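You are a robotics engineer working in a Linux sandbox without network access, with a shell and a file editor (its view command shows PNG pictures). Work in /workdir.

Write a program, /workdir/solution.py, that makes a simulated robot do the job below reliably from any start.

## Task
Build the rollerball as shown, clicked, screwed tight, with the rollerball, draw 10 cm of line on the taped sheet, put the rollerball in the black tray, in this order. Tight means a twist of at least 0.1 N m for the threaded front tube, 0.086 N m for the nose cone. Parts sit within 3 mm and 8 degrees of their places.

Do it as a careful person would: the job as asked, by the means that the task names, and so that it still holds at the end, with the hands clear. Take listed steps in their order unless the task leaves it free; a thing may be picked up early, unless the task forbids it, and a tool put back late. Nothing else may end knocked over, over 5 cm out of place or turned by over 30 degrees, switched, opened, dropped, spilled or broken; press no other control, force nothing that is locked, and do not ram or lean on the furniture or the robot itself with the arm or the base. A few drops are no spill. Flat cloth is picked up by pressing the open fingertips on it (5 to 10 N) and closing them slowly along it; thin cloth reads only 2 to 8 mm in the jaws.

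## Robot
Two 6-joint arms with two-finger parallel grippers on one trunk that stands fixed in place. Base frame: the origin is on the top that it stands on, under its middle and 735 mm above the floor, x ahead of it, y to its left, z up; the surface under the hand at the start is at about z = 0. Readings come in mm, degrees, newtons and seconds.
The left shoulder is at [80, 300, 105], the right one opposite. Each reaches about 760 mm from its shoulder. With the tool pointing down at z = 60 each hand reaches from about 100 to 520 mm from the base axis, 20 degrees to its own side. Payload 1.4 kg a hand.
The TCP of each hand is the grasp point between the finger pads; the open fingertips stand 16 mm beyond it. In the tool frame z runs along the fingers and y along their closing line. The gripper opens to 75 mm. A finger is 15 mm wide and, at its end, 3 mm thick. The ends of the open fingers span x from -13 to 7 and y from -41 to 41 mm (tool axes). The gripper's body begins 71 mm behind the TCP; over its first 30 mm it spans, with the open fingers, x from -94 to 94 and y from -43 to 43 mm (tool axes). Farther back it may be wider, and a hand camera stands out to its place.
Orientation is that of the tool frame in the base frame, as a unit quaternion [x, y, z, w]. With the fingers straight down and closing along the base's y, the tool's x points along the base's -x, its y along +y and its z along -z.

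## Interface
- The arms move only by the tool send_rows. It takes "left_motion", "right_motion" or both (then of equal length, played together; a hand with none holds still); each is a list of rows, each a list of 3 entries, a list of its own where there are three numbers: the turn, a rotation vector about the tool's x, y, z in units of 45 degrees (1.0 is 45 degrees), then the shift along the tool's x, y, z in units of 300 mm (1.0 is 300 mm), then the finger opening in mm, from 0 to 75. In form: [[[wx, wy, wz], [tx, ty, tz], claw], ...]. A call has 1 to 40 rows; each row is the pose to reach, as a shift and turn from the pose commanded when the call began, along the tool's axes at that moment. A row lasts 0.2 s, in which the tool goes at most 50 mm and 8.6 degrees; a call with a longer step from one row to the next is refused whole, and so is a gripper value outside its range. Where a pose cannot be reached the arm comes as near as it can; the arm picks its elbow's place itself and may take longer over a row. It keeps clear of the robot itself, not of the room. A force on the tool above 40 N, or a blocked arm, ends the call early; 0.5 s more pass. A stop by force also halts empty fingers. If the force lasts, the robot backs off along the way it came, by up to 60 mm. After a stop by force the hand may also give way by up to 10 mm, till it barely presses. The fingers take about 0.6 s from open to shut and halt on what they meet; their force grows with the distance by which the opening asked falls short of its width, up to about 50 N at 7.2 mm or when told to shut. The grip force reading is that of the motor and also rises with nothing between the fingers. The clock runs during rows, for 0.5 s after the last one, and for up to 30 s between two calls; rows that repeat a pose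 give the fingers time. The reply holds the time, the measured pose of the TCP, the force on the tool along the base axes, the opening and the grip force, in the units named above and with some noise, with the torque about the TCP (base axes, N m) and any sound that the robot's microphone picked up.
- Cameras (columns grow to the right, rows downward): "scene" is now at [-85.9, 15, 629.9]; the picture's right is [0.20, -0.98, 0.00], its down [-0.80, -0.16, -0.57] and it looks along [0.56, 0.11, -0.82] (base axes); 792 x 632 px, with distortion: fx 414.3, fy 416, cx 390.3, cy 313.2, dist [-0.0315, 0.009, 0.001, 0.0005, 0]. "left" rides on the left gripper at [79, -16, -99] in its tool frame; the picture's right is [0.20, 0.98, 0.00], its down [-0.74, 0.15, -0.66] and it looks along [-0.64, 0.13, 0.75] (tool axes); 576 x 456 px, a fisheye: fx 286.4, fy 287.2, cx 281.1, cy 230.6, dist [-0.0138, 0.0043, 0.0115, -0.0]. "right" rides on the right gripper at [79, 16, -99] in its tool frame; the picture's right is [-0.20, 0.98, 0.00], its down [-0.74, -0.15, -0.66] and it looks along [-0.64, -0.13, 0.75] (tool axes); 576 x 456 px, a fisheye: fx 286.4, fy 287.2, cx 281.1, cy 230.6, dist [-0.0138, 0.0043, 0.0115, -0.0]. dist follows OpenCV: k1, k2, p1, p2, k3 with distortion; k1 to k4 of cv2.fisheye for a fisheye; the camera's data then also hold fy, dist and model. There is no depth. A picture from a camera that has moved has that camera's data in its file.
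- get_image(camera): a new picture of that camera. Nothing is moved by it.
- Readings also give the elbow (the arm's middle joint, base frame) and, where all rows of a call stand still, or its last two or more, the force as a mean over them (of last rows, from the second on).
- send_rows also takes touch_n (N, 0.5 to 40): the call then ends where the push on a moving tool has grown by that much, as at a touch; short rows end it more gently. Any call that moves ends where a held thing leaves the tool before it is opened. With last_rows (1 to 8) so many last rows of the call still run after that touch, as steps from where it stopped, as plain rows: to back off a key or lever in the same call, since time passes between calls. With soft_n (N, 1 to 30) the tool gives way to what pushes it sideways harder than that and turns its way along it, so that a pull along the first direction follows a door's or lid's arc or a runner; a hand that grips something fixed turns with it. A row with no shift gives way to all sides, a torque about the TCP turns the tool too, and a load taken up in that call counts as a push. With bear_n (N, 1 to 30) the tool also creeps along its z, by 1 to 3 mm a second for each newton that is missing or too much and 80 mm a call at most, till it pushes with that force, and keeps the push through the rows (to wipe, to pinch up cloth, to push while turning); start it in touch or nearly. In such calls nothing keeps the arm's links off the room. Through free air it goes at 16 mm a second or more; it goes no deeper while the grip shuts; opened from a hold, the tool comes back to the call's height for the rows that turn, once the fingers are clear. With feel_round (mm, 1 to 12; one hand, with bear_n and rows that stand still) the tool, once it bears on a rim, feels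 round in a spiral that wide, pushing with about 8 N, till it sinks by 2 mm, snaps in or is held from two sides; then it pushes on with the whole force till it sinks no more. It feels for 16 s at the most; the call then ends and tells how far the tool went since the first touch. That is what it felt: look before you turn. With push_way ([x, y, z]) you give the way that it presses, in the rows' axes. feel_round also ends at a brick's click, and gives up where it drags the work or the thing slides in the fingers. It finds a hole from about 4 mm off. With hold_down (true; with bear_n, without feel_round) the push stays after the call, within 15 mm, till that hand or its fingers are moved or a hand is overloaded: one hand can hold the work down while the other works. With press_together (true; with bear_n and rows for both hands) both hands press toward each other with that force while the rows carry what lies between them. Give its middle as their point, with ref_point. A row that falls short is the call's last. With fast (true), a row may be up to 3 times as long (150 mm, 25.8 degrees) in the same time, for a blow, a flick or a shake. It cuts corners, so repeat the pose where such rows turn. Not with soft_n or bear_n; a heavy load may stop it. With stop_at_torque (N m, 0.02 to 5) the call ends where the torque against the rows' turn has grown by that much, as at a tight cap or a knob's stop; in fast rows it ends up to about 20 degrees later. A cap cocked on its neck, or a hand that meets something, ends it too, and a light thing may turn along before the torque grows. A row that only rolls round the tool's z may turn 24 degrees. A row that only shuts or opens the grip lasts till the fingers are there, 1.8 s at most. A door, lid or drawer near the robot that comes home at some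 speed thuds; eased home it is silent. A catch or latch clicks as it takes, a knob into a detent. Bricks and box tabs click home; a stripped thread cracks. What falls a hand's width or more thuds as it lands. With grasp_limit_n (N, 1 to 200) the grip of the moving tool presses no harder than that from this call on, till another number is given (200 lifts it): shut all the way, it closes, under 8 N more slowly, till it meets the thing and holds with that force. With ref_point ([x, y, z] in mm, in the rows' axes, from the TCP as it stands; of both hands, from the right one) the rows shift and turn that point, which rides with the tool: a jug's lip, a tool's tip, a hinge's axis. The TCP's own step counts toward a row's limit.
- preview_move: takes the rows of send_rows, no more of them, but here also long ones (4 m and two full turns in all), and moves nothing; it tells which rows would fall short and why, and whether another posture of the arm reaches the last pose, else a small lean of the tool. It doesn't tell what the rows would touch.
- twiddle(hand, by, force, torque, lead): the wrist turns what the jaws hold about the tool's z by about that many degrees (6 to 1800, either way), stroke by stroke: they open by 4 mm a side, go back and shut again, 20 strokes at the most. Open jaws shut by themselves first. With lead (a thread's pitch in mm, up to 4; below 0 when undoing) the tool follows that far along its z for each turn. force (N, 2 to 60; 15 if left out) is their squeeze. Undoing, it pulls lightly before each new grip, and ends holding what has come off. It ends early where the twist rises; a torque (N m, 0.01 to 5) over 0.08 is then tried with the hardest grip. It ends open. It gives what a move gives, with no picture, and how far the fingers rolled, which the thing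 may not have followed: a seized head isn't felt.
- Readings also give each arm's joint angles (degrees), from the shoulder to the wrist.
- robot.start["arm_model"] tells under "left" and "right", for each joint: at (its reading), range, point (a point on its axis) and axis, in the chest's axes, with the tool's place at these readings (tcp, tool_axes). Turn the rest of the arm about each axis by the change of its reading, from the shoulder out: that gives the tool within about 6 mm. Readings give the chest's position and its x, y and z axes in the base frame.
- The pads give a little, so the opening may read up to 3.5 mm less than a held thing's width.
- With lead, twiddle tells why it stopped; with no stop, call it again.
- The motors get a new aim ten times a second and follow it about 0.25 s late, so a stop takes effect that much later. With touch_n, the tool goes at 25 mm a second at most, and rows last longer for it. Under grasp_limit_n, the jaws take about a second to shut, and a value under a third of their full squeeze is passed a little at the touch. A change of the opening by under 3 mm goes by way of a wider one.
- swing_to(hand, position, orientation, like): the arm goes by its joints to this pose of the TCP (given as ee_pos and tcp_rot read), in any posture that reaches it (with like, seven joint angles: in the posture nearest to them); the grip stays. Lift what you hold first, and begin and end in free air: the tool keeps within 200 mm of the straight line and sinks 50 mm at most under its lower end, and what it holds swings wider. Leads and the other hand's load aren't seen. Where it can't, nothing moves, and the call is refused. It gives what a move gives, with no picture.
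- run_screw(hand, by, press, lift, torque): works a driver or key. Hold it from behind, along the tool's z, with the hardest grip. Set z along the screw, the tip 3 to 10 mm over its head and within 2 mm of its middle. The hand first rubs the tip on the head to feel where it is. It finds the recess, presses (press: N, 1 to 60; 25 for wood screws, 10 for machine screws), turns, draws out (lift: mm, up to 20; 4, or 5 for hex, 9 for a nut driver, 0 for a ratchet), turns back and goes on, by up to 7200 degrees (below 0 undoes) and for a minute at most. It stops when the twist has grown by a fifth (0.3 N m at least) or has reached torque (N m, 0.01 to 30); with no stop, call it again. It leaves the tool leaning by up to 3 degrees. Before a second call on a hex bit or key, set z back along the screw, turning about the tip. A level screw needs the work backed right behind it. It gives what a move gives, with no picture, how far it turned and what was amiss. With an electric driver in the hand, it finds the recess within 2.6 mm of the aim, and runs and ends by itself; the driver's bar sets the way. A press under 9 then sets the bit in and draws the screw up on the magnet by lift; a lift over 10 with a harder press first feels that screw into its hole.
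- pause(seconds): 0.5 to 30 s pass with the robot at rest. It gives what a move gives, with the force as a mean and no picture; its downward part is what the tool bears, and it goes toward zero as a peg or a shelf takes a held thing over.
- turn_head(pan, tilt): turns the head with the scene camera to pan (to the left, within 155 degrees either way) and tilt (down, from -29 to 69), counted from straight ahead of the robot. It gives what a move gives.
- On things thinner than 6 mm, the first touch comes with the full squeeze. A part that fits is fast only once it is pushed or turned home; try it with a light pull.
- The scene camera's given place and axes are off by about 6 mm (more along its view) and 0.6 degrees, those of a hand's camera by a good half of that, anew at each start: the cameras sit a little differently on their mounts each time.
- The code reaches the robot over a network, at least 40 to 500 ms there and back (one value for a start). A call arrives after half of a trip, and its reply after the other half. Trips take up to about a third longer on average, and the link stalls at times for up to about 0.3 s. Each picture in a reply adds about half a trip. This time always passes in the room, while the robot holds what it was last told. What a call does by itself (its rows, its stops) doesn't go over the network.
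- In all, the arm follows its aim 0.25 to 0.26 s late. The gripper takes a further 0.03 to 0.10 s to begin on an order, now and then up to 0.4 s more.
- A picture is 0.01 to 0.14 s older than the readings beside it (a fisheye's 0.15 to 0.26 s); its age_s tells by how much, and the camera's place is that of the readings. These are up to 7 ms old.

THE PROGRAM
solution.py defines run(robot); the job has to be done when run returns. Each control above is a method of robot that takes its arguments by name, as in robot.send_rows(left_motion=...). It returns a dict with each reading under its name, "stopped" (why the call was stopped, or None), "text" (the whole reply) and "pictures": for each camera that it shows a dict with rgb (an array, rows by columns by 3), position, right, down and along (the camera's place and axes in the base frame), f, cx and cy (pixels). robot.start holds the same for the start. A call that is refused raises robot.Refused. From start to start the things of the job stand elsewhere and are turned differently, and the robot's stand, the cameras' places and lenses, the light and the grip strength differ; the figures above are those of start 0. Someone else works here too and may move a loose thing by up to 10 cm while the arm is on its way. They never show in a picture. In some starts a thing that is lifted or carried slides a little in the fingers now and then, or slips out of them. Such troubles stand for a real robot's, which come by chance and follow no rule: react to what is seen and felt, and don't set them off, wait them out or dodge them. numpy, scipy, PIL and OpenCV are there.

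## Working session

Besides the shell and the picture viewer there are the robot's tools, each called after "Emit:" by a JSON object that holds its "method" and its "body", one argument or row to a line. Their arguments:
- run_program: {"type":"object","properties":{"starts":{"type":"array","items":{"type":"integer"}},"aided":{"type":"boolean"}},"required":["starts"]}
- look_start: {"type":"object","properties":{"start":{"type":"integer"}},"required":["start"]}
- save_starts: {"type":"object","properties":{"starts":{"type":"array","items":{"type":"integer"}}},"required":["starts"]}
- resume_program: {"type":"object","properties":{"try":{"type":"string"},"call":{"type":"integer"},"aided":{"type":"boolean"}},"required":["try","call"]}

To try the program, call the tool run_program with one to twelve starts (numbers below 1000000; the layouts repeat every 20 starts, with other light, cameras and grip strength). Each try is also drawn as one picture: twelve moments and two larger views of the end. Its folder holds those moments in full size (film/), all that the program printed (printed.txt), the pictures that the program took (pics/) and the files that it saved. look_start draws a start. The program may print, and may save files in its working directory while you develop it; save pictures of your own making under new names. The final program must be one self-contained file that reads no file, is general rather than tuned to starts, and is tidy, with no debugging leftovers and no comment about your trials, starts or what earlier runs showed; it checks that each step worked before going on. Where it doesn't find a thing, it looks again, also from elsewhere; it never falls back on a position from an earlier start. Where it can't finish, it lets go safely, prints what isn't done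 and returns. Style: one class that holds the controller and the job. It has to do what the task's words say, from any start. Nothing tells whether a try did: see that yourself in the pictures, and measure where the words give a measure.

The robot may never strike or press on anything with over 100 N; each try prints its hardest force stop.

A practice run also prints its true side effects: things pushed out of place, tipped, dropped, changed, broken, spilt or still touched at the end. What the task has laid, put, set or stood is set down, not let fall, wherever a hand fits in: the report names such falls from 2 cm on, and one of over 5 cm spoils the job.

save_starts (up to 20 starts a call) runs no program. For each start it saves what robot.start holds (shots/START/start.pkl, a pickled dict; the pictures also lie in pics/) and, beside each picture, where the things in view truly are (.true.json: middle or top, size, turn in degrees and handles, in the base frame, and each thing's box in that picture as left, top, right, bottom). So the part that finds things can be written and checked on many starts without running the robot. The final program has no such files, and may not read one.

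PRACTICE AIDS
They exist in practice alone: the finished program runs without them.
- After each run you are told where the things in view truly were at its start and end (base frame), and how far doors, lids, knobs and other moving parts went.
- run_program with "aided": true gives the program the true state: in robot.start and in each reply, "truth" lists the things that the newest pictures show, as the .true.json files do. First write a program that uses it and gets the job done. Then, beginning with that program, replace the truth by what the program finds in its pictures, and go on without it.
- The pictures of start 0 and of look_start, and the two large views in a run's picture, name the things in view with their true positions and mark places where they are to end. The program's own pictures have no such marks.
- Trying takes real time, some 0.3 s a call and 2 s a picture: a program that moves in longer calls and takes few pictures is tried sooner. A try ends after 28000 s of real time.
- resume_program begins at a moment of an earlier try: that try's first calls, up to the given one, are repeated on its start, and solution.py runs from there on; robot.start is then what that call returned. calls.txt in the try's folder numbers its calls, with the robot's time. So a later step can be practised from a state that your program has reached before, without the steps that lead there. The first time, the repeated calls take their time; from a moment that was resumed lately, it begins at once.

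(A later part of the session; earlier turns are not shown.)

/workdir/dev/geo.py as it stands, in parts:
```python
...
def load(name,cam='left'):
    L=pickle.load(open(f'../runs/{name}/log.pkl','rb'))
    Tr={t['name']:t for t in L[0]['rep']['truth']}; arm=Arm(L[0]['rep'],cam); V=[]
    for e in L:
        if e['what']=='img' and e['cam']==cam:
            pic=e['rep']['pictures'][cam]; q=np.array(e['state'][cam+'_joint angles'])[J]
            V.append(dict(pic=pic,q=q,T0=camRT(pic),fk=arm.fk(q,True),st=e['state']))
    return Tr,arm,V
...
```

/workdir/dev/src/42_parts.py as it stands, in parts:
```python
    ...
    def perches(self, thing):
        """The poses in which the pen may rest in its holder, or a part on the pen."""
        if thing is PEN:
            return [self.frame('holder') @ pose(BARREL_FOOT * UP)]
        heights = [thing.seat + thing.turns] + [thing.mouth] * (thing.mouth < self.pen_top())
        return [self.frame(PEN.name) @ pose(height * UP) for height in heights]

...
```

Emit:
{"method": "run_program", "body": {
  "starts": [213,233,216,218,200,205,212,207,201,203,208,209],
  "aided": true
}}

```text
start 213: the program ran to its end; ended at 313 s after 139 calls; force stops 2, the hardest at 49 N; side effects: none; picture: runs/031_start213/film.png
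truly, at the start (base frame, mm): brass balance weight middle [343.0, 254.0, 36.0], turned -78.0 degrees; red band middle [315.0, 383.0, 29.0], turned -78.0 degrees; black grip sleeve middle [385.0, 308.0, 39.0], turned -78.0 degrees; white ring middle [324.0, 340.0, 29.0], turned -78.0 degrees; ink refill middle [366.0, 394.0, 68.0], turned -78.0 degrees; threaded front tube middle [375.0, 351.0, 52.0], turned -78.0 degrees; nose cone middle [270.0, 227.0, 7.0], turned -47.0 degrees; rollerball middle [220.0, 110.0, 54.0], turned -90.0 degrees; taped sheet middle [240.0, -25.0, 0.0], its own corners [[152.0, 37.0, 0.0], [152.0, -87.0, 0.0], [328.0, -87.0, 0.0], [328.0, 37.0, 0.0]], 100% lying open; tray top [372.0, 58.0, 4.0], turned -91.0 degrees; flask cap middle [370.0, -310.0, 8.0], turned -90.0 degrees; pen parts board middle [355.0, 324.0, 18.0], turned -78.0 degrees; square water flask middle [370.0, -380.0, 31.0], turned -90.0 degrees; leaflet middle [557.0, 186.0, 133.0], turned -85.0 degrees; medium blue brush middle [273.0, -202.0, 18.0], turned -90.0 degrees; mixing dish middle [370.0, -460.0, 9.0], turned -90.0 degrees
truly, at the end (base frame, mm): brass balance weight middle [343.0, 254.0, 36.0], turned -78.0 degrees; red band middle [315.0, 383.0, 29.0], turned -78.0 degrees; black grip sleeve middle [385.0, 308.0, 39.0], turned -78.0 degrees; white ring middle [324.0, 340.0, 29.0], turned -78.0 degrees; ink refill middle [366.0, 394.0, 68.0], turned -78.0 degrees; threaded front tube middle [375.0, 351.0, 52.0], turned -78.0 degrees; nose cone middle [270.0, 227.0, 7.0], turned -47.0 degrees; rollerball middle [220.0, 110.0, 54.0], turned -90.0 degrees; taped sheet middle [240.0, -25.0, 0.0], its own corners [[152.0, 37.0, 0.0], [152.0, -87.0,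 0.0], [328.0, -87.0, 0.0], [328.0, 37.0, 0.0]], 100% lying open; tray top [372.0, 58.0, 4.0], turned -91.0 degrees; flask cap middle [370.0, -310.0, 8.0], turned -90.0 degrees; square water flask middle [370.0, -380.0, 31.0], turned -90.0 degrees; medium blue brush middle [273.0, -202.0, 18.0], turned -90.0 degrees; mixing dish middle [370.0, -460.0, 9.0], turned -90.0 degrees; leaflet middle [594.0, -395.0, 133.0], turned -90.0 degrees; thin red brush middle [273.0, -166.0, 17.0], turned -90.0 degrees
NOTE plan {'white ring': 'mid', 'rollerball': 'mid', 'nose cone': 'lift'}
Trouble: the ink refill is not where it was expected.
NOTE recover ink refill c 28 fit 15 
Trouble: the arm has no room for a step.
NOTE recover ink refill c 45 fit 66 
NOTE  -> [481. 319.   7.] -87 ([366.0, 394.0, 68.0], 0, -78.0)
Trouble: a move was stopped in row 6 (left hand): the arm was blocked; the commanded pose is now the measured one.
NOTE recover ink refill c 113 fit 172 
Trouble: a move was stopped in row 6 (left hand): the force on the tool passed its limit at 40 N (the readings are from after the stop); the commanded pose is now the measured one.
NOTE recover ink refill c 125 fit 216 
Trouble: a move was stopped in row 6 (left hand): the force on the tool passed its limit at 49 N (the readings are from after the stop); the commanded pose is now the measured one.
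Not done: fitting the ink refill, fitting the brass weight, fitting the red band, fitting the threaded front tube, fitting the black grip sleeve, fitting the white ring, fitting the nose cone, drawing
calls 140 pics 47 t 313.1 cpu 108 real 605

start 233: the program ran to its end; ended at 116 s after 51 calls; force stops 0; side effects: none; picture: runs/031_start233/film.png
truly, at the start (base frame, mm): brass balance weight middle [343.0, 254.0, 36.0], turned -78.0 degrees; red band middle [315.0, 383.0, 29.0], turned -78.0 degrees; black grip sleeve middle [385.0, 308.0, 39.0], turned -78.0 degrees; white ring middle [324.0, 340.0, 29.0], turned -78.0 degrees; ink refill middle [366.0, 394.0, 68.0], turned -78.0 degrees; threaded front tube middle [375.0, 351.0, 52.0], turned -78.0 degrees; nose cone middle [270.0, 227.0, 7.0], turned -47.0 degrees; rollerball middle [220.0, 110.0, 54.0], turned -90.0 degrees; taped sheet middle [240.0, -25.0, 0.0], its own corners [[152.0, 37.0, 0.0], [152.0, -87.0, 0.0], [328.0, -87.0, 0.0], [328.0, 37.0, 0.0]], 100% lying open; tray top [372.0, 58.0, 4.0], turned -91.0 degrees; flask cap middle [370.0, -310.0, 8.0], turned -90.0 degrees; pen parts board middle [355.0, 324.0, 18.0], turned -78.0 degrees; square water flask middle [370.0, -380.0, 31.0], turned -90.0 degrees; leaflet middle [557.0, 186.0, 133.0], turned -85.0 degrees; medium blue brush middle [273.0, -202.0, 18.0], turned -90.0 degrees; mixing dish middle [370.0, -460.0, 9.0], turned -90.0 degrees
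truly, at the end (base frame, mm): brass balance weight middle [343.0, 255.0, 36.0], turned -78.0 degrees; red band middle [315.0, 384.0, 29.0], turned -78.0 degrees; black grip sleeve middle [384.0, 309.0, 39.0], turned -78.0 degrees; white ring middle [324.0, 341.0, 29.0], turned -78.0 degrees; ink refill middle [181.0, 159.0, 3.0], turned -48.0 degrees; threaded front tube middle [375.0, 352.0, 52.0], turned -78.0 degrees; nose cone middle [270.0, 227.0, 7.0], turned -47.0 degrees; rollerball middle [220.0, 110.0, 54.0], turned -90.0 degrees; taped sheet middle [240.0, -25.0, 0.0], its own corners [[152.0, 37.0, 0.0], [152.0, -87.0, 0.0], [328.0, -87.0, 0.0], [328.0, 37.0, 0.0]], 100% lying open; tray top [372.0, 58.0, 4.0], turned -91.0 degrees; flask cap middle [370.0, -310.0, 8.0], turned -90.0 degrees; square water flask middle [370.0, -380.0, 31.0], turned -90.0 degrees; medium blue brush middle [273.0, -202.0, 18.0], turned -90.0 degrees; mixing dish middle [370.0, -460.0, 9.0], turned -90.0 degrees; leaflet middle [594.0, -395.0, 133.0], turned -90.0 degrees; thin red brush middle [273.0, -166.0, 17.0], turned -90.0 degrees
NOTE plan {'white ring': 'mid', 'threaded front tube': 'mid', 'brass weight': 'mid'}
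Trouble: a move was stopped in row 12 (left hand): the arm was blocked (forearm on something outside); the commanded pose is now the measured one.
NOTE recover ink refill c 41 fit 19 held
NOTE  -> [249. 123. 171.] S ([366.0, 394.0, 68.0], 0, -78.0)
Trouble: a move was stopped in row 2 (left hand): the arm was blocked (forearm on something outside); the commanded pose is now the measured one.
NOTE recover ink refill c 42 fit 19 held
NOTE  -> [248. 122. 171.] S ([366.0, 394.0, 68.0], 0, -78.0)
Trouble: a move was stopped in row 2 (left hand): the arm was blocked (forearm on something outside); the commanded pose is now the measured one.
NOTE recover ink refill c 43 fit 19 held
NOTE  -> [248. 123. 170.] S ([366.0, 394.0, 68.0], 0, -78.0)
Trouble: a move was stopped in row 2 (left hand): the arm was blocked (forearm on something outside); the commanded pose is now the measured one.
NOTE recover ink refill c 44 fit 19 held
NOTE  -> [247. 123. 170.] S ([366.0, 394.0, 68.0], 0, -78.0)
Trouble: a move was stopped in row 2 (left hand): the arm was blocked (forearm on something outside); the commanded pose is now the measured one.
Trouble: the arm has no room for a step.
Trouble: the arm has no room for a step.
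Trouble: the arm has no room for a step.
Trouble: the arm has no room for a step.
Trouble: the arm has no room for a step.
Not done: fitting the ink refill, fitting the brass weight, fitting the red band, fitting the threaded front tube, fitting the black grip sleeve, fitting the white ring, fitting the nose cone, drawing
calls 52 pics 20 t 115.5 cpu 38 real 255

start 216: the program ran to its end; ended at 127 s after 61 calls; force stops 0; side effects: none; picture: runs/031_start216/film.png
truly, at the start (base frame, mm): brass balance weight middle [317.0, 194.0, 36.0], turned -66.0 degrees; red band middle [265.0, 315.0, 29.0], turned -66.0 degrees; black grip sleeve middle [347.0, 255.0, 39.0], turned -66.0 degrees; white ring middle [282.0, 274.0, 29.0], turned -66.0 degrees; ink refill middle [312.0, 335.0, 68.0], turned -66.0 degrees; threaded front tube middle [330.0, 295.0, 52.0], turned -66.0 degrees; nose cone middle [312.0, 228.0, 39.0], turned 56.0 degrees; rollerball middle [270.0, 110.0, 54.0], turned -90.0 degrees; taped sheet middle [290.0, -25.0, 0.0], its own corners [[202.0, 37.0, 0.0], [202.0, -87.0, 0.0], [378.0, -87.0, 0.0], [378.0, 37.0, 0.0]], 100% lying open; tray top [450.0, 8.0, 4.0], turned -88.0 degrees; flask cap middle [420.0, -310.0, 8.0], turned -90.0 degrees; square water flask middle [420.0, -380.0, 31.0], turned -90.0 degrees; pen parts board middle [315.0, 265.0, 18.0], turned -66.0 degrees; medium blue brush middle [323.0, -202.0, 18.0], turned -90.0 degrees; paint caddy middle [275.0, -390.0, 14.0], turned -90.0 degrees; thin red brush middle [323.0, -166.0, 17.0], turned -90.0 degrees
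truly, at the end (base frame, mm): brass balance weight middle [317.0, 194.0, 36.0], turned -66.0 degrees; red band middle [265.0, 315.0, 29.0], turned -66.0 degrees; black grip sleeve middle [347.0, 255.0, 39.0], turned -66.0 degrees; white ring middle [282.0, 274.0, 29.0], turned -66.0 degrees; ink refill middle [270.0, 110.0, 101.0], turned -107.0 degrees; threaded front tube middle [330.0, 295.0, 52.0], turned -66.0 degrees; nose cone middle [312.0, 228.0, 39.0], turned 56.0 degrees; rollerball middle [270.0, 110.0, 54.0], turned -90.0 degrees; taped sheet middle [290.0, -25.0, 0.0], its own corners [[202.0, 37.0, 0.0], [202.0, -87.0, 0.0], [378.0, -87.0, 0.0], [378.0, 37.0, 0.0]], 100% lying open; tray top [450.0, 8.0, 4.0], turned -88.0 degrees; flask cap middle [420.0, -310.0, 8.0], turned -90.0 degrees; square water flask middle [420.0, -380.0, 31.0], turned -90.0 degrees; medium blue brush middle [323.0, -202.0, 18.0], turned -90.0 degrees; paint caddy middle [275.0, -390.0, 14.0], turned -90.0 degrees; thin red brush middle [323.0, -166.0, 17.0], turned -90.0 degrees; mixing dish middle [420.0, -460.0, 9.0], turned -90.0 degrees
NOTE plan {'rollerball': 'over', 'white ring': 'over', 'red band': 'mid'}
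GAVE UP c 62 TypeError("can't multiply sequence by non-int of type 'numpy.bool'") [('run', 1436), ('attempt', 1418), ('fit_part', 1509), ('perches', 1035)] gap 75.1
calls 62 pics 19 t 126.5 cpu 51 real 272

start 218: the program ran to its end; ended at 513 s after 213 calls; force stops 0; side effects: none; picture: runs/031_start218/film.png
truly, at the start (base frame, mm): brass balance weight middle [332.0, 330.0, 36.0], turned -56.0 degrees; red band middle [259.0, 439.0, 29.0], turned -56.0 degrees; black grip sleeve middle [351.0, 395.0, 39.0], turned -56.0 degrees; white ring middle [298.0, 400.0, 29.0], turned -88.0 degrees; ink refill middle [302.0, 468.0, 68.0], turned -56.0 degrees; threaded front tube middle [327.0, 432.0, 52.0], turned -56.0 degrees; nose cone middle [308.0, 366.0, 39.0], turned -56.0 degrees; rollerball middle [270.0, 210.0, 54.0], turned -90.0 degrees; taped sheet middle [290.0, 75.0, 0.0], its own corners [[202.0, 137.0, 0.0], [202.0, 13.0, 0.0], [378.0, 13.0, 0.0], [378.0, 137.0, 0.0]], 100% lying open; tray top [456.0, 161.0, 4.0], turned -79.0 degrees; square water flask middle [420.0, -280.0, 31.0], turned -90.0 degrees; mixing dish middle [420.0, -360.0, 9.0], turned -90.0 degrees; flask cap middle [420.0, -210.0, 8.0], turned -90.0 degrees; paint caddy middle [275.0, -290.0, 14.0], turned -90.0 degrees; pen parts board middle [317.0, 399.0, 18.0], turned -56.0 degrees; black tray middle [456.0, 161.0, 8.0], turned -79.0 degrees
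truly, at the end (base frame, mm): brass balance weight middle [332.0, 329.0, 36.0], turned -56.0 degrees; red band middle [259.0, 439.0, 29.0], turned -56.0 degrees; ink refill middle [264.0, 281.0, 3.0], turned 146.0 degrees; rollerball middle [270.0, 210.0, 54.0], turned -90.0 degrees; taped sheet middle [290.0, 75.0, 0.0], its own corners [[202.0, 137.0, 0.0], [202.0, 13.0, 0.0], [378.0, 13.0, 0.0], [378.0, 137.0, 0.0]], 100% lying open; tray top [459.0, 162.0, 4.0], turned -79.0 degrees; square water flask middle [420.0, -280.0, 31.0], turned -90.0 degrees; mixing dish middle [420.0, -360.0, 9.0], turned -90.0 degrees; flask cap middle [420.0, -210.0, 8.0], turned -90.0 degrees; paint caddy middle [275.0, -290.0, 14.0], turned -90.0 degrees; black tray middle [459.0, 162.0, 8.0], turned -79.0 degrees; leaflet middle [653.0, 230.0, 133.0], turned -90.0 degrees; medium blue brush middle [323.0, -102.0, 18.0], turned -90.0 degrees; leaflet middle [644.0, -295.0, 133.0], turned -90.0 degrees; thin red brush middle [323.0, -66.0, 17.0], turned -90.0 degrees; brush rest middle [303.0, -65.0, 9.0], turned -90.0 degrees
NOTE plan {'ink refill': 'mid', 'white ring': 'mid', 'red band': 'lift'}
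NOTE drop ink refill mid [330. 334. 110.]
Trouble: the ink refill slipped from the fingers.
NOTE recover ink refill c 43 fit 19 
Trouble: the ink refill was not found.
NOTE recover ink refill c 112 fit 113 
NOTE  -> [456. 100.   0.] 99 ([264.0, 281.0, 3.0], 90, 146.0)
Trouble: a place is out of reach.
NOTE recover ink refill c 163 fit 186 
NOTE  -> [450. 125.   1.] 99 ([264.0, 281.0, 3.0], 90, 146.0)
Trouble: the fingers missed the ink refill.
NOTE recover ink refill c 193 fit 219 
NOTE  -> [454. 113.   3.] 101 ([264.0, 281.0, 3.0], 90, 146.0)
Trouble: a place is out of reach.
Not done: fitting the ink refill, fitting the brass weight, fitting the red band, fitting the threaded front tube, fitting the black grip sleeve, fitting the white ring, fitting the nose cone, drawing
calls 214 pics 67 t 512.6 cpu 167 real 999

start 200: the program ran to its end; ended at 106 s after 57 calls; force stops 0; side effects: none; picture: runs/031_start200/film.png
truly, at the start (base frame, mm): brass balance weight middle [238.0, 306.0, 36.0], turned -120.0 degrees; red band middle [304.0, 419.0, 29.0], turned -120.0 degrees; black grip sleeve middle [305.0, 317.0, 39.0], turned -120.0 degrees; white ring middle [282.0, 381.0, 29.0], turned -120.0 degrees; ink refill middle [349.0, 393.0, 68.0], turned -120.0 degrees; threaded front tube middle [327.0, 355.0, 52.0], turned -120.0 degrees; nose cone middle [260.0, 344.0, 39.0], turned -120.0 degrees; rollerball middle [270.0, 160.0, 54.0], turned -90.0 degrees; taped sheet middle [290.0, 25.0, 0.0], its own corners [[202.0, 87.0, 0.0], [202.0, -37.0, 0.0], [378.0, -37.0, 0.0], [378.0, 87.0, 0.0]], 100% lying open; tray top [421.0, 91.0, 4.0], turned -92.0 degrees; square water flask middle [420.0, -330.0, 31.0], turned -90.0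 degrees; flask cap middle [420.0, -260.0, 8.0], turned -90.0 degrees; pen parts board middle [293.0, 349.0, 18.0], turned -120.0 degrees; mixing dish middle [420.0, -410.0, 9.0], turned -90.0 degrees; paint caddy middle [275.0, -340.0, 14.0], turned -90.0 degrees; leaflet middle [585.0, 228.0, 133.0], turned -91.0 degrees
truly, at the end (base frame, mm): brass balance weight middle [237.0, 306.0, 36.0], turned -120.0 degrees; red band middle [304.0, 419.0, 29.0], turned -120.0 degrees; black grip sleeve middle [305.0, 317.0, 39.0], turned -120.0 degrees; white ring middle [282.0, 381.0, 29.0], turned -120.0 degrees; ink refill middle [270.0, 160.0, 101.0], turned -155.0 degrees; threaded front tube middle [327.0, 355.0, 52.0], turned -120.0 degrees; nose cone middle [260.0, 343.0, 39.0], turned -120.0 degrees; rollerball middle [270.0, 160.0, 54.0], turned -90.0 degrees; taped sheet middle [290.0, 25.0, 0.0], its own corners [[202.0, 87.0, 0.0], [202.0, -37.0, 0.0], [378.0, -37.0, 0.0], [378.0, 87.0, 0.0]], 100% lying open; tray top [421.0, 91.0, 4.0], turned -92.0 degrees; square water flask middle [420.0, -330.0, 31.0], turned -90.0 degrees; flask cap middle [420.0, -260.0, 8.0], turned -90.0 degrees; mixing dish middle [420.0, -410.0, 9.0], turned -90.0 degrees; paint caddy middle [275.0, -340.0, 14.0], turned -90.0 degrees; medium blue brush middle [323.0, -152.0, 18.0], turned -90.0 degrees; thin red brush middle [323.0, -116.0, 17.0], turned -90.0 degrees
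NOTE plan {'black grip sleeve': 'mid', 'white ring': 'mid', 'nose cone': 'over'}
GAVE UP c 58 TypeError("can't multiply sequence by non-int of type 'numpy.bool'") [('run', 1436), ('attempt', 1418), ('fit_part', 1509), ('perches', 1035)] gap 74.9
calls 58 pics 18 t 106.2 cpu 36 real 240

start 205: the program ran to its end; ended at 120 s after 61 calls; force stops 0; side effects: none; picture: runs/031_start205/film.png
truly, at the start (base frame, mm): brass balance weight middle [243.0, 267.0, 36.0], turned -82.0 degrees; red band middle [225.0, 398.0, 29.0], turned -82.0 degrees; black grip sleeve middle [289.0, 318.0, 39.0], turned -82.0 degrees; white ring middle [231.0, 354.0, 29.0], turned -82.0 degrees; ink refill middle [277.0, 405.0, 68.0], turned -82.0 degrees; threaded front tube middle [283.0, 361.0, 52.0], turned -82.0 degrees; nose cone middle [237.0, 310.0, 39.0], turned -82.0 degrees; rollerball middle [270.0, 160.0, 54.0], turned -90.0 degrees; taped sheet middle [290.0, 25.0, 0.0], its own corners [[202.0, 87.0, 0.0], [202.0, -37.0, 0.0], [378.0, -37.0, 0.0], [378.0, 87.0, 0.0]], 100% lying open; tray top [381.0, 246.0, 4.0], turned 94.0 degrees; square water flask middle [420.0, -330.0, 31.0], turned -90.0 degrees; black tray middle [381.0, 246.0, 8.0], turned 94.0 degrees; flask cap middle [420.0, -260.0, 8.0], turned -90.0 degrees; mixing dish middle [420.0, -410.0, 9.0], turned -90.0 degrees; paint caddy middle [275.0, -340.0, 14.0], turned -90.0 degrees; pen parts board middle [260.0, 336.0, 18.0], turned -82.0 degrees
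truly, at the end (base frame, mm): brass balance weight middle [243.0, 267.0, 36.0], turned -82.0 degrees; red band middle [225.0, 398.0, 29.0], turned -82.0 degrees; black grip sleeve middle [289.0, 317.0, 39.0], turned -82.0 degrees; white ring middle [231.0, 354.0, 29.0], turned -82.0 degrees; ink refill middle [270.0, 160.0, 101.0], turned -113.0 degrees; threaded front tube middle [283.0, 361.0, 52.0], turned -82.0 degrees; nose cone middle [237.0, 310.0, 39.0], turned -82.0 degrees; rollerball middle [270.0, 160.0, 54.0], turned -90.0 degrees; taped sheet middle [290.0, 25.0, 0.0], its own corners [[202.0, 87.0, 0.0], [202.0, -37.0, 0.0], [378.0, -37.0, 0.0], [378.0, 87.0, 0.0]], 100% lying open; tray top [381.0, 246.0, 4.0], turned 94.0 degrees; square water flask middle [420.0, -330.0, 31.0], turned -90.0 degrees; flask cap middle [420.0, -260.0, 8.0], turned -90.0 degrees; mixing dish middle [420.0, -410.0, 9.0], turned -90.0 degrees; paint caddy middle [275.0, -340.0, 14.0], turned -90.0 degrees; medium blue brush middle [323.0, -152.0, 18.0], turned -90.0 degrees; thin red brush middle [323.0, -116.0, 17.0], turned -90.0 degrees
NOTE plan {'brass weight': 'mid', 'rollerball': 'lift', 'white ring': 'mid'}
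GAVE UP c 62 TypeError("can't multiply sequence by non-int of type 'numpy.bool'") [('run', 1436), ('attempt', 1418), ('fit_part', 1509), ('perches', 1035)] gap 74.9
calls 62 pics 19 t 119.3 cpu 35 real 253

start 212: the program ran to its end; ended at 113 s after 56 calls; force stops 0; side effects: none; picture: runs/031_start212/film.png
truly, at the start (base frame, mm): brass balance weight middle [281.0, 253.0, 36.0], turned -72.0 degrees; red band middle [240.0, 378.0, 29.0], turned -72.0 degrees; black grip sleeve middle [316.0, 311.0, 39.0], turned -72.0 degrees; white ring middle [253.0, 336.0, 29.0], turned -72.0 degrees; ink refill middle [289.0, 394.0, 68.0], turned -72.0 degrees; threaded front tube middle [303.0, 352.0, 52.0], turned -72.0 degrees; nose cone middle [267.0, 294.0, 39.0], turned -72.0 degrees; rollerball middle [220.0, 110.0, 54.0], turned -90.0 degrees; taped sheet middle [240.0, -25.0, 0.0], its own corners [[152.0, 37.0, 0.0], [152.0, -87.0, 0.0], [328.0, -87.0, 0.0], [328.0, 37.0, 0.0]], 100% lying open; tray top [422.0, 8.0, 4.0], turned -90.0 degrees; flask cap middle [370.0, -310.0, 8.0], turned -90.0 degrees; square water flask middle [370.0, -380.0, 31.0], turned -90.0 degrees; pen parts board middle [285.0, 323.0, 18.0], turned -72.0 degrees; medium blue brush middle [273.0, -202.0, 18.0], turned -90.0 degrees; mixing dish middle [370.0, -460.0, 9.0], turned -90.0 degrees; leaflet middle [594.0, -395.0, 133.0], turned -90.0 degrees
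truly, at the end (base frame, mm): brass balance weight middle [281.0, 253.0, 36.0], turned -72.0 degrees; red band middle [240.0, 378.0, 29.0], turned -72.0 degrees; black grip sleeve middle [317.0, 310.0, 39.0], turned -72.0 degrees; white ring middle [254.0, 336.0, 29.0], turned -72.0 degrees; ink refill middle [228.0, 22.0, 6.0], turned -170.0 degrees; threaded front tube middle [303.0, 352.0, 52.0], turned -72.0 degrees; nose cone middle [267.0, 294.0, 39.0], turned -72.0 degrees; rollerball middle [220.0, 110.0, 54.0], turned -90.0 degrees; taped sheet middle [240.0, -25.0, 0.0], its own corners [[152.0, 37.0, 0.0], [152.0, -87.0, 0.0], [328.0, -87.0, 0.0], [328.0, 37.0, 0.0]], 100% lying open; tray top [422.0, 8.0, 4.0], turned -90.0 degrees; flask cap middle [370.0, -310.0, 8.0], turned -90.0 degrees; square water flask middle [370.0, -380.0, 31.0], turned -90.0 degrees; medium blue brush middle [273.0, -202.0, 18.0], turned -90.0 degrees; mixing dish middle [370.0, -460.0, 9.0], turned -90.0 degrees; leaflet middle [594.0, -395.0, 133.0], turned -90.0 degrees; thin red brush middle [273.0, -166.0, 17.0], turned -90.0 degrees
NOTE plan {'red band': 'mid', 'black grip sleeve': 'lift', 'white ring': 'lift'}
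Trouble: a move was stopped in row 2 (left hand): the arm was blocked (forearm on something outside); the commanded pose is now the measured one.
NOTE recover ink refill c 44 fit 19 held
NOTE  -> [226. 116. 173.] S ([289.0, 394.0, 68.0], 0, -72.0)
Trouble: a move was stopped in row 2 (left hand): the arm was blocked (forearm on something outside); the commanded pose is now the measured one.
NOTE recover ink refill c 45 fit 19 held
NOTE  -> [226. 116. 171.] S ([289.0, 394.0, 68.0], 0, -72.0)
Trouble: a move was stopped in row 2 (left hand): the arm was blocked (forearm on something outside); the commanded pose is now the measured one.
NOTE recover ink refill c 46 fit 19 held
NOTE  -> [226. 117. 170.] S ([289.0, 394.0, 68.0], 0, -72.0)
Trouble: a move was stopped in row 2 (left hand): the arm was blocked (forearm on something outside); the commanded pose is now the measured one.
NOTE recover ink refill c 48 fit 19 held
NOTE  -> [226. 116. 168.] S ([289.0, 394.0, 68.0], 0, -72.0)
Trouble: a move was stopped in row 2 (left hand): the arm was blocked (forearm on something outside); the commanded pose is now the measured one.
Trouble: the arm has no room for a step.
Trouble: the arm has no room for a step.
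Trouble: the arm has no room for a step.
Trouble: the arm has no room for a step.
Trouble: the arm has no room for a step.
Not done: fitting the ink refill, fitting the brass weight, fitting the red band, fitting the threaded front tube, fitting the black grip sleeve, fitting the white ring, fitting the nose cone, drawing
calls 57 pics 20 t 112.7 cpu 38 real 260

start 207: the program ran to its end; ended at 100 s after 50 calls; force stops 0; side effects: none; picture: runs/031_start207/film.png
truly, at the start (base frame, mm): brass balance weight middle [309.0, 268.0, 36.0], turned -102.0 degrees; red band middle [337.0, 397.0, 29.0], turned -102.0 degrees; black grip sleeve middle [369.0, 300.0, 39.0], turned -102.0 degrees; white ring middle [327.0, 354.0, 29.0], turned -102.0 degrees; ink refill middle [388.0, 386.0, 68.0], turned -102.0 degrees; threaded front tube middle [378.0, 343.0, 52.0], turned -102.0 degrees; nose cone middle [318.0, 311.0, 39.0], turned -102.0 degrees; rollerball middle [220.0, 110.0, 54.0], turned -90.0 degrees; taped sheet middle [240.0, -25.0, 0.0], its own corners [[152.0, 37.0, 0.0], [152.0, -87.0, 0.0], [328.0, -87.0, 0.0], [328.0, 37.0, 0.0]], 100% lying open; tray top [413.0, -5.0, 4.0], turned -96.0 degrees; flask cap middle [370.0, -310.0, 8.0], turned -90.0 degrees; pen parts board middle [348.0, 327.0, 18.0], turned -102.0 degrees; square water flask middle [370.0, -380.0, 31.0], turned -90.0 degrees; leaflet middle [574.0, 198.0, 133.0], turned -90.0 degrees; medium blue brush middle [273.0, -202.0, 18.0], turned -90.0 degrees; mixing dish middle [370.0, -460.0, 9.0], turned -90.0 degrees
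truly, at the end (base frame, mm): brass balance weight middle [309.0, 268.0, 36.0], turned -102.0 degrees; black grip sleeve middle [369.0, 300.0, 39.0], turned -102.0 degrees; ink refill middle [261.0, 1.0, 3.0], turned 122.0 degrees; threaded front tube middle [378.0, 343.0, 52.0], turned -102.0 degrees; nose cone middle [318.0, 311.0, 39.0], turned -102.0 degrees; rollerball middle [220.0, 110.0, 54.0], turned -90.0 degrees; taped sheet middle [240.0, -25.0, 0.0], its own corners [[152.0, 37.0, 0.0], [152.0, -87.0, 0.0], [328.0, -87.0, 0.0], [328.0, 37.0, 0.0]], 100% lying open; tray top [413.0, -5.0, 4.0], turned -96.0 degrees; flask cap middle [370.0, -310.0, 8.0], turned -90.0 degrees; square water flask middle [370.0, -380.0, 31.0], turned -90.0 degrees; medium blue brush middle [273.0, -202.0, 18.0], turned -90.0 degrees; mixing dish middle [370.0, -460.0, 9.0], turned -90.0 degrees; leaflet middle [594.0, -395.0, 133.0], turned -90.0 degrees; thick black brush middle [273.0, -130.0, 19.0], turned -90.0 degrees; thin red brush middle [273.0, -166.0, 17.0], turned -90.0 degrees; paint caddy middle [225.0, -390.0, 14.0], turned -90.0 degrees
NOTE plan {'brass weight': 'lift', 'white ring': 'mid', 'nose cone': 'over'}
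Trouble: a move was stopped in row 12 (left hand): the arm was blocked (forearm on something outside); the commanded pose is now the measured one.
NOTE recover ink refill c 36 fit 17 held
NOTE  -> [229. 110. 173.] S ([388.0, 386.0, 68.0], 0, -102.0)
Trouble: a move was stopped in row 2 (left hand): the arm was blocked (forearm on something outside); the commanded pose is now the measured one.
NOTE recover ink refill c 37 fit 17 held
NOTE  -> [227. 111. 172.] S ([388.0, 386.0, 68.0], 0, -102.0)
Trouble: a move was stopped in row 2 (left hand): the arm was blocked (forearm on something outside); the commanded pose is now the measured one.
NOTE recover ink refill c 38 fit 17 held
NOTE  -> [227. 111. 172.] S ([388.0, 386.0, 68.0], 0, -102.0)
Trouble: a move was stopped in row 2 (left hand): the arm was blocked (forearm on something outside); the commanded pose is now the measured one.
NOTE recover ink refill c 39 fit 17 held
NOTE  -> [226. 110. 171.] S ([388.0, 386.0, 68.0], 0, -102.0)
Trouble: a move was stopped in row 2 (left hand): the arm was blocked (forearm on something outside); the commanded pose is now the measured one.
Trouble: the arm has no room for a step.
Not done: fitting the ink refill, fitting the brass weight, fitting the red band, fitting the threaded front tube, fitting the black grip sleeve, fitting the white ring, fitting the nose cone, drawing
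calls 51 pics 15 t 100.2 cpu 22 real 204

start 201: the program ran to its end; ended at 379 s after 285 calls; force stops 0; side effects: none; picture: runs/031_start201/film.png
truly, at the start (base frame, mm): brass balance weight middle [361.0, 309.0, 36.0], turned -89.0 degrees; red band middle [360.0, 441.0, 29.0], turned -89.0 degrees; black grip sleeve middle [413.0, 354.0, 39.0], turned -89.0 degrees; white ring middle [360.0, 397.0, 29.0], turned -89.0 degrees; ink refill middle [412.0, 442.0, 68.0], turned -89.0 degrees; threaded front tube middle [412.0, 398.0, 52.0], turned -89.0 degrees; nose cone middle [361.0, 353.0, 39.0], turned -89.0 degrees; rollerball middle [270.0, 160.0, 54.0], turned -90.0 degrees; taped sheet middle [290.0, 25.0, 0.0], its own corners [[202.0, 87.0, 0.0], [202.0, -37.0, 0.0], [378.0, -37.0, 0.0], [378.0, 87.0, 0.0]], 100% lying open; tray top [430.0, 85.0, 4.0], turned -82.0 degrees; square water flask middle [420.0, -330.0, 31.0], turned -90.0 degrees; flask cap middle [420.0, -260.0, 8.0], turned -90.0 degrees; pen parts board middle [387.0, 375.0, 18.0], turned -89.0 degrees; mixing dish middle [420.0, -410.0, 9.0], turned -90.0 degrees; paint caddy middle [275.0, -340.0, 14.0], turned -90.0 degrees; medium blue brush middle [323.0, -152.0, 18.0], turned -90.0 degrees
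truly, at the end (base frame, mm): brass balance weight middle [270.0, 160.0, 88.0], turned -122.0 degrees; red band middle [360.0, 441.0, 29.0], turned -89.0 degrees; black grip sleeve middle [413.0, 354.0, 39.0], turned -89.0 degrees; white ring middle [360.0, 397.0, 29.0], turned -89.0 degrees; ink refill middle [270.0, 160.0, 101.0], turned -141.0 degrees; threaded front tube middle [412.0, 398.0, 52.0], turned -89.0 degrees; nose cone middle [361.0, 353.0, 39.0], turned -89.0 degrees; rollerball middle [270.0, 160.0, 54.0], turned -90.0 degrees; taped sheet middle [290.0, 25.0, 0.0], its own corners [[202.0, 87.0, 0.0], [202.0, -37.0, 0.0], [378.0, -37.0, 0.0], [378.0, 87.0, 0.0]], 100% lying open; tray top [430.0, 85.0, 4.0], turned -82.0 degrees; square water flask middle [420.0, -330.0, 31.0], turned -90.0 degrees; flask cap middle [420.0, -260.0, 8.0], turned -90.0 degrees; mixing dish middle [420.0, -410.0, 9.0], turned -90.0 degrees; paint caddy middle [275.0, -340.0, 14.0], turned -90.0 degrees; medium blue brush middle [323.0, -152.0, 18.0], turned -90.0 degrees; black tray middle [430.0, 85.0, 8.0], turned -82.0 degrees
NOTE plan {'brass weight': 'lift', 'red band': 'mid', 'threaded front tube': 'mid'}
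NOTE drop brass weight lift [370. 310.  44.]
Trouble: the brass weight slipped from the fingers.
NOTE recover brass weight c 79 fit 26 
NOTE  -> [368. 310.  33.] S ([362.0, 309.0, 36.0], 0, -89.0)
Trouble: the brass weight did not go on.
NOTE recover brass weight c 153 fit 130 held
NOTE  -> [276. 162. 178.] S ([263.0, 164.0, 109.0], 1, -123.0)
Trouble: the brass weight did not go on.
NOTE recover brass weight c 201 fit 141 held
NOTE  -> [275. 162. 175.] S ([263.0, 164.0, 109.0], 1, -123.0)
Trouble: the brass weight did not go on.
NOTE recover brass weight c 246 fit 150 held
NOTE  -> [275. 164. 177.] S ([263.0, 164.0, 109.0], 1, -124.0)
GAVE UP c 286 TypeError("can't multiply sequence by non-int of type 'numpy.bool'") [('run', 1436), ('attempt', 1418), ('fit_part', 1512), ('perches', 1035)] gap 23.5
calls 286 pics 68 t 379.2 cpu 78 real 906

start 203: the program ran to its end; ended at 194 s after 109 calls; force stops 0; side effects: none; picture: runs/031_start203/film.png
truly, at the start (base frame, mm): brass balance weight middle [239.0, 289.0, 36.0], turned -119.0 degrees; red band middle [304.0, 404.0, 29.0], turned -119.0 degrees; black grip sleeve middle [306.0, 302.0, 39.0], turned -119.0 degrees; white ring middle [282.0, 366.0, 29.0], turned -119.0 degrees; ink refill middle [349.0, 379.0, 68.0], turned -119.0 degrees; threaded front tube middle [328.0, 341.0, 52.0], turned -119.0 degrees; nose cone middle [261.0, 327.0, 39.0], turned -119.0 degrees; rollerball middle [270.0, 160.0, 54.0], turned -90.0 degrees; taped sheet middle [290.0, 25.0, 0.0], its own corners [[202.0, 87.0, 0.0], [202.0, -37.0, 0.0], [378.0, -37.0, 0.0], [378.0, 87.0, 0.0]], 100% lying open; tray top [453.0, 102.0, 4.0], turned -89.0 degrees; square water flask middle [420.0,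 -330.0, 31.0], turned -90.0 degrees; flask cap middle [420.0, -260.0, 8.0], turned -90.0 degrees; pen parts board middle [294.0, 334.0, 18.0], turned -119.0 degrees; mixing dish middle [420.0, -410.0, 9.0], turned -90.0 degrees; paint caddy middle [275.0, -340.0, 14.0], turned -90.0 degrees; medium blue brush middle [323.0, -152.0, 18.0], turned -90.0 degrees
truly, at the end (base frame, mm): brass balance weight middle [270.0, 160.0, 88.0], turned -153.0 degrees; red band middle [304.0, 405.0, 29.0], turned -119.0 degrees; black grip sleeve middle [306.0, 302.0, 39.0], turned -119.0 degrees; white ring middle [282.0, 366.0, 29.0], turned -119.0 degrees; ink refill middle [270.0, 160.0, 101.0], turned -156.0 degrees; threaded front tube middle [328.0, 341.0, 52.0], turned -119.0 degrees; nose cone middle [261.0, 328.0, 39.0], turned -119.0 degrees; rollerball middle [270.0, 160.0, 54.0], turned -90.0 degrees; taped sheet middle [290.0, 25.0, 0.0], its own corners [[202.0, 87.0, 0.0], [202.0, -37.0, 0.0], [378.0, -37.0, 0.0], [378.0, 87.0, 0.0]], 100% lying open; tray top [453.0, 102.0, 4.0], turned -89.0 degrees; square water flask middle [420.0, -330.0, 31.0], turned -90.0 degrees; flask cap middle [420.0, -260.0, 8.0], turned -90.0 degrees; mixing dish middle [420.0, -410.0, 9.0], turned -90.0 degrees; paint caddy middle [275.0, -340.0, 14.0], turned -90.0 degrees; medium blue brush middle [323.0, -152.0, 18.0], turned -90.0 degrees; pen parts board middle [294.0, 334.0, 18.0], turned -119.0 degrees
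NOTE plan {'ink refill': 'over', 'nose cone': 'lift', 'white ring': 'mid'}
NOTE drop ink refill over [264. 164.  92.]
Trouble: the ink refill slipped from the fingers.
NOTE recover ink refill c 47 fit 19 
NOTE  -> [264. 164. 100.] S ([270.0, 160.0, 102.0], 0, -156.0)
GAVE UP c 110 TypeError("can't multiply sequence by non-int of type 'numpy.bool'") [('run', 1436), ('attempt', 1418), ('fit_part', 1512), ('perches', 1035)] gap 23.4
calls 110 pics 26 t 193.8 cpu 39 real 374

start 208: the program ran to its end; ended at 148 s after 79 calls; force stops 0; side effects: none; picture: runs/031_start208/film.png
truly, at the start (base frame, mm): brass balance weight middle [318.0, 253.0, 36.0], turned -97.0 degrees; red band middle [334.0, 384.0, 29.0], turned -97.0 degrees; black grip sleeve middle [375.0, 290.0, 39.0], turned -97.0 degrees; white ring middle [329.0, 340.0, 29.0], turned -97.0 degrees; ink refill middle [386.0, 377.0, 68.0], turned -97.0 degrees; threaded front tube middle [380.0, 334.0, 52.0], turned -97.0 degrees; nose cone middle [323.0, 296.0, 39.0], turned -97.0 degrees; rollerball middle [220.0, 110.0, 54.0], turned -90.0 degrees; taped sheet middle [240.0, -25.0, 0.0], its own corners [[152.0, 37.0, 0.0], [152.0, -87.0, 0.0], [328.0, -87.0, 0.0], [328.0, 37.0, 0.0]], 100% lying open; tray top [399.0, 48.0, 4.0], turned -85.0 degrees; flask cap middle [370.0, -310.0, 8.0], turned -90.0 degrees; pen parts board middle [352.0, 315.0, 18.0], turned -97.0 degrees; square water flask middle [370.0, -380.0, 31.0], turned -90.0 degrees; medium blue brush middle [273.0, -202.0, 18.0], turned -90.0 degrees; mixing dish middle [370.0, -460.0, 9.0], turned -90.0 degrees; leaflet middle [594.0, -395.0, 133.0], turned -90.0 degrees
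truly, at the end (base frame, mm): brass balance weight middle [318.0, 253.0, 36.0], turned -97.0 degrees; red band middle [334.0, 384.0, 29.0], turned -97.0 degrees; black grip sleeve middle [375.0, 290.0, 39.0], turned -97.0 degrees; white ring middle [329.0, 340.0, 29.0], turned -97.0 degrees; ink refill middle [220.0, 110.0, 101.0], turned -157.0 degrees; threaded front tube middle [380.0, 334.0, 52.0], turned -97.0 degrees; nose cone middle [323.0, 296.0, 39.0], turned -97.0 degrees; rollerball middle [220.0, 110.0, 54.0], turned -90.0 degrees; taped sheet middle [240.0, -25.0, 0.0], its own corners [[152.0, 37.0, 0.0], [152.0, -87.0, 0.0], [328.0, -87.0, 0.0], [328.0, 37.0, 0.0]], 100% lying open; tray top [399.0, 48.0, 4.0], turned -85.0 degrees; flask cap middle [370.0, -310.0, 8.0], turned -90.0 degrees; square water flask middle [370.0, -380.0, 31.0], turned -90.0 degrees; medium blue brush middle [273.0, -202.0, 18.0], turned -90.0 degrees; mixing dish middle [370.0, -460.0, 9.0], turned -90.0 degrees; leaflet middle [594.0, -395.0, 133.0], turned -90.0 degrees; thin red brush middle [273.0, -166.0, 17.0], turned -90.0 degrees
NOTE plan {'rollerball': 'mid', 'brass weight': 'lift', 'red band': 'lift'}
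Trouble: a move was stopped in row 7 (left hand): the arm was blocked (forearm on something outside); the commanded pose is now the measured one.
Trouble: a move was stopped in row 7 (left hand): the arm was blocked (forearm on something outside); the commanded pose is now the measured one.
GAVE UP c 80 TypeError("can't multiply sequence by non-int of type 'numpy.bool'") [('run', 1436), ('attempt', 1418), ('fit_part', 1509), ('perches', 1035)] gap 19.7
calls 80 pics 26 t 148.2 cpu 34 real 282

start 209: the program ran to its end; ended at 163 s after 92 calls; force stops 0; side effects: none; picture: runs/031_start209/film.png
truly, at the start (base frame, mm): brass balance weight middle [262.0, 273.0, 36.0], turned -53.0 degrees; black grip sleeve middle [277.0, 339.0, 39.0], turned -53.0 degrees; white ring middle [209.0, 343.0, 29.0], turned -53.0 degrees; ink refill middle [224.0, 410.0, 68.0], turned -53.0 degrees; threaded front tube middle [251.0, 375.0, 52.0], turned -53.0 degrees; nose cone middle [235.0, 308.0, 39.0], turned -53.0 degrees; rollerball middle [270.0, 160.0, 54.0], turned -90.0 degrees; taped sheet middle [290.0, 25.0, 0.0], its own corners [[202.0, 87.0, 0.0], [202.0, -37.0, 0.0], [378.0, -37.0, 0.0], [378.0, 87.0, 0.0]], 100% lying open; tray top [427.0, 71.0, 4.0], turned -84.0 degrees; square water flask middle [420.0, -330.0, 31.0], turned -90.0 degrees; flask cap middle [420.0, -260.0, 8.0], turned -90.0 degrees; mixing dish middle [420.0, -410.0, 9.0], turned -90.0 degrees; paint caddy middle [275.0, -340.0, 14.0], turned -90.0 degrees; pen parts board middle [243.0, 341.0, 18.0], turned -53.0 degrees; medium blue brush middle [323.0, -152.0, 18.0], turned -90.0 degrees; thin red brush middle [323.0, -116.0, 17.0], turned -90.0 degrees
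truly, at the end (base frame, mm): brass balance weight middle [262.0, 273.0, 36.0], turned -53.0 degrees; red band middle [183.0, 378.0, 29.0], turned -53.0 degrees; black grip sleeve middle [277.0, 339.0, 39.0], turned -53.0 degrees; white ring middle [209.0, 343.0, 29.0], turned -53.0 degrees; ink refill middle [270.0, 160.0, 101.0], turned -77.0 degrees; threaded front tube middle [251.0, 375.0, 52.0], turned -53.0 degrees; nose cone middle [235.0, 308.0, 39.0], turned -53.0 degrees; rollerball middle [270.0, 160.0, 54.0], turned -90.0 degrees; taped sheet middle [290.0, 25.0, 0.0], its own corners [[202.0, 87.0, 0.0], [202.0, -37.0, 0.0], [378.0, -37.0, 0.0], [378.0, 87.0, 0.0]], 100% lying open; tray top [427.0, 71.0, 4.0], turned -84.0 degrees; square water flask middle [420.0, -330.0, 31.0], turned -90.0 degrees; flask cap middle [420.0, -260.0, 8.0], turned -90.0 degrees; mixing dish middle [420.0, -410.0, 9.0], turned -90.0 degrees; paint caddy middle [275.0, -340.0, 14.0], turned -90.0 degrees; medium blue brush middle [323.0, -152.0, 18.0], turned -90.0 degrees; thin red brush middle [323.0, -116.0, 17.0], turned -90.0 degrees
NOTE plan {'ink refill': 'over', 'white ring': 'lift', 'brass weight': 'mid'}
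NOTE drop ink refill over [274. 160.  92.]
Trouble: the ink refill slipped from the fingers.
NOTE recover ink refill c 54 fit 22 
NOTE  -> [274. 159. 101.] S ([270.0, 160.0, 102.0], 0, -78.0)
GAVE UP c 93 TypeError("can't multiply sequence by non-int of type 'numpy.bool'") [('run', 1436), ('attempt', 1418), ('fit_part', 1509), ('perches', 1035)] gap 74.6
calls 93 pics 27 t 163.0 cpu 53 real 329
```

```bash
cd /workdir/dev; sed -i 's/\[thing.mouth\] \* (thing.mouth < self.pen_top())/[thing.mouth] * int(thing.mouth < self.pen_top())/' src/42_parts.py; cat > lj.py <<'EOF'
import pickle,sys,glob,numpy as np
L=pickle.load(open(glob.glob(f'/workdir/runs/{sys.argv[1]}')[0]+'/log.pkl','rb'))
for i in range(int(sys.argv[2]),min(len(L),int(sys.argv[3]))):
    n,kw,r=L[i]
    if n=='send_rows': print(i,f"n{len(kw['left_motion'])}",np.round(r['left_ee_pos']),'J',np.round(r['left_joint angles'])[[0,1,3,4,5,6]],'elbow',np.round(r['left_elbow']),'F',np.round(r['left_contact_force']),(r['stopped'] or '')[28:80])
EOF
python3 lj.py 031_start207 32 38; python3 lj.py 031_start212 41 45;  python3 lj.py 031_start233 39 42; python3 lj.py 031_start208 10 30; echo; python3 lj.py 029_start107 30 44; python3 lj.py 031_start213 108 140 | grep -B1 "limit\|blocked"
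```

```text
32 n2 [382. 388.  94.] J [-17. -12. 130.  21.  84.  -8.] elbow [ 24. 289. 363.] F [ 1.  0. -1.] 
33 n3 [382. 388.  94.] J [-17. -12. 130.  21.  84.  -8.] elbow [ 24. 289. 363.] F [ 0.  0. -0.] 
34 n4 [383. 389. 118.] J [-17. -14. 125.  27.  84.  -8.] elbow [ 20. 288. 362.] F [-0. -0. -2.] 
35 n4 [381. 389. 201.] J [-18. -13. 106.  46.  84.  -8.] elbow [ 21. 288. 362.] F [-2. -1. -3.] 
36 n12 [226. 113. 202.] J [ 48. -31. 117.  52.  89.  -2.] elbow [-18. 388. 330.] F [-0.  0. -1.] ): the arm was blocked (forearm on something outside
37 n2 [224. 113. 201.] J [ 49. -31. 117.  53.  89.  -2.] elbow [-18. 388. 330.] F [ 4.  1. -0.] : the arm was blocked (forearm on something outside)
41 n4 [288. 390. 114.] J [-13. -30. 134.  42. 110.  30.] elbow [-49. 274. 334.] F [ 0. -1. -2.] 
42 n4 [288. 391. 194.] J [-14. -27. 114.  58. 109.  29.] elbow [-38. 276. 340.] F [-1. -1. -2.] 
43 n17 [214. 116. 201.] J [ 48. -31. 116.  56.  87.   0.] elbow [-19. 386. 331.] F [ 7.  5. -2.] 
44 n2 [214. 116. 198.] J [ 48. -31. 116.  56.  87.   0.] elbow [-19. 386. 331.] F [ 3.  1. -1.] : the arm was blocked (forearm on something outside)
39 n4 [370. 394. 109.] J [-16. -13. 126.  30.  94.   6.] elbow [ 21. 289. 362.] F [ 1. -0. -2.] 
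40 n4 [370. 394. 194.] J [-16. -13. 106.  49.  94.   6.] elbow [ 22. 289. 362.] F [-2.  0. -2.] 
41 n12 [238. 135. 191.] J [ 43. -31. 118.  54.  91.   3.] elbow [-24. 379. 332.] F [ 1.  0. -0.] ): the arm was blocked (forearm on something outside
10 n23 [213. -20. 130.] J [60. 24. 74. 81. 93. 52.] elbow [123. 191. 347.] F [-1.  1. -3.] 
11 n4 [219. -31. 137.] J [58. 23. 75. 81. 90. 69.] elbow [125. 197. 349.] F [-1. -0. -1.] 
13 n7 [151. 129. 161.] J [ 71. -30. 119.  70. 112.  49.] elbow [ 24. 404. 335.] F [-0.  1. -2.] : the arm was blocked (forearm on something outside)
14 n3 [152. 128. 196.] J [ 71. -27. 110.  77. 112.  49.] elbow [ 27. 395. 340.] F [ 1.  1. -1.] 
15 n6 [217. 281. 196.] J [  7. -23. 106.  86.  90.   0.] elbow [-23. 310. 348.] F [2. 1. 2.] 
17 n11 [243.  -6. 156.] J [59. 24. 67. 83. 90.  0.] elbow [126. 189. 345.] F [-2.  2. -2.] 
19 n14 [253. -14. 114.] J [ 65.  23.  80.  76.  90. -72.] elbow [112. 190. 349.] F [-2.  5. -2.] 
21 n5 [234. -28. 114.] J [ 78.  27.  82.  78. 114. -72.] elbow [ 88. 164. 341.] F [ 0. -1.  1.] 
23 n23 [212. -19. 128.] J [60. 24. 75. 81. 93. 52.] elbow [122. 191. 347.] F [ 1. -1. -1.] 
24 n4 [218. -31. 137.] J [58. 23. 74. 81. 90. 69.] elbow [125. 195. 348.] F [ 0.  0. -0.] 
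26 n7 [148. 129. 157.] J [ 72. -30. 120.  70. 112.  50.] elbow [ 26. 405. 334.] F [-0.  1. -0.] : the arm was blocked (forearm on something outside)
27 n3 [147. 129. 196.] J [ 73. -27. 110.  78. 112.  50.] elbow [ 30. 396. 340.] F [ 0.  1. -1.] 
28 n8 [221.   0. 196.] J [62. 18. 66. 86. 90.  0.] elbow [109. 208. 355.] F [-2.  3. -3.] 

31 n2 [385. 388.  96.] J [-14.  -4. 118.  35.  92.   3.] elbow [ 62. 300. 368.] F [-1.  0. -0.] 
32 n2 [386. 388.  97.] J [-15.  -4. 117.  35.  92.   3.] elbow [ 62. 301. 368.] F [-1.  1.  0.] 
33 n2 [385. 388.  97.] J [-14.  -4. 118.  35.  92.   3.] elbow [ 62. 300. 368.] F [1. 1. 1.] 
34 n2 [385. 389.  94.] J [-15.  -4. 118.  35.  92.   3.] elbow [ 63. 301. 368.] F [-0.  0.  0.] 
35 n3 [385. 389.  95.] J [-15.  -4. 118.  35.  92.   3.] elbow [ 63. 301. 368.] F [ 0. -1. -0.] 
36 n4 [385. 388. 118.] J [-15.  -4. 113.  40.  92.   3.] elbow [ 59. 300. 368.] F [-1.  1. -2.] 
37 n4 [383. 389. 201.] J [-15.  -4.  93.  59.  92.   3.] elbow [ 63. 301. 369.] F [-2. -1. -2.] 
38 n15 [218. 110. 203.] J [ 50. -22. 107.  64.  89.  -1.] elbow [ 10. 360. 350.] F [ 2. -2.  2.] 
39 n2 [217. 111. 196.] J [ 50. -22. 109.  63.  89.  -1.] elbow [  8. 362. 349.] F [-0. -2.  2.] 
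40 n2 [217. 110. 195.] J [ 50. -22. 109.  62.  90.  -1.] elbow [  9. 362. 349.] F [ 1. -0.  1.] 
42 n2 [219. 108. 197.] J [ 50. -22. 109.  62.  90.  -1.] elbow [  9. 361. 350.] F [-0. -0. -0.] 
111 n5 [482. 309.  85.] J [  5.  36.  67.  78.  91. -82.] elbow [234. 284. 319.] F [-2.  0. -2.] 
113 n6 [483. 312.  53.] J [ 15.  49.  64.  80. 121. -67.] elbow [271. 244. 279.] F [-2.  1.  0.] : the arm was blocked; the commanded pose is now the
--
124 n12 [515. 392. 190.] J [ -8.  42.  32.  85.  92. -31.] elbow [253. 326. 303.] F [2. 0. 2.] 
125 n6 [524. 392. 101.] J [ -8.  51.  37.  82.  92. -29.] elbow [282. 331. 272.] F [-9. -1.  2.] : the force on the tool passed its limit at 40 N (th
--
136 n11 [494. 357. 190.] J [ -4.  38.  39.  87.  92. -32.] elbow [240. 312. 315.] F [-2.  0. -2.] 
137 n6 [498. 358. 105.] J [ -4.  49.  39.  88.  92. -31.] elbow [280. 314. 277.] F [-4. -2.  8.] : the force on the tool passed its limit at 49 N (th
```

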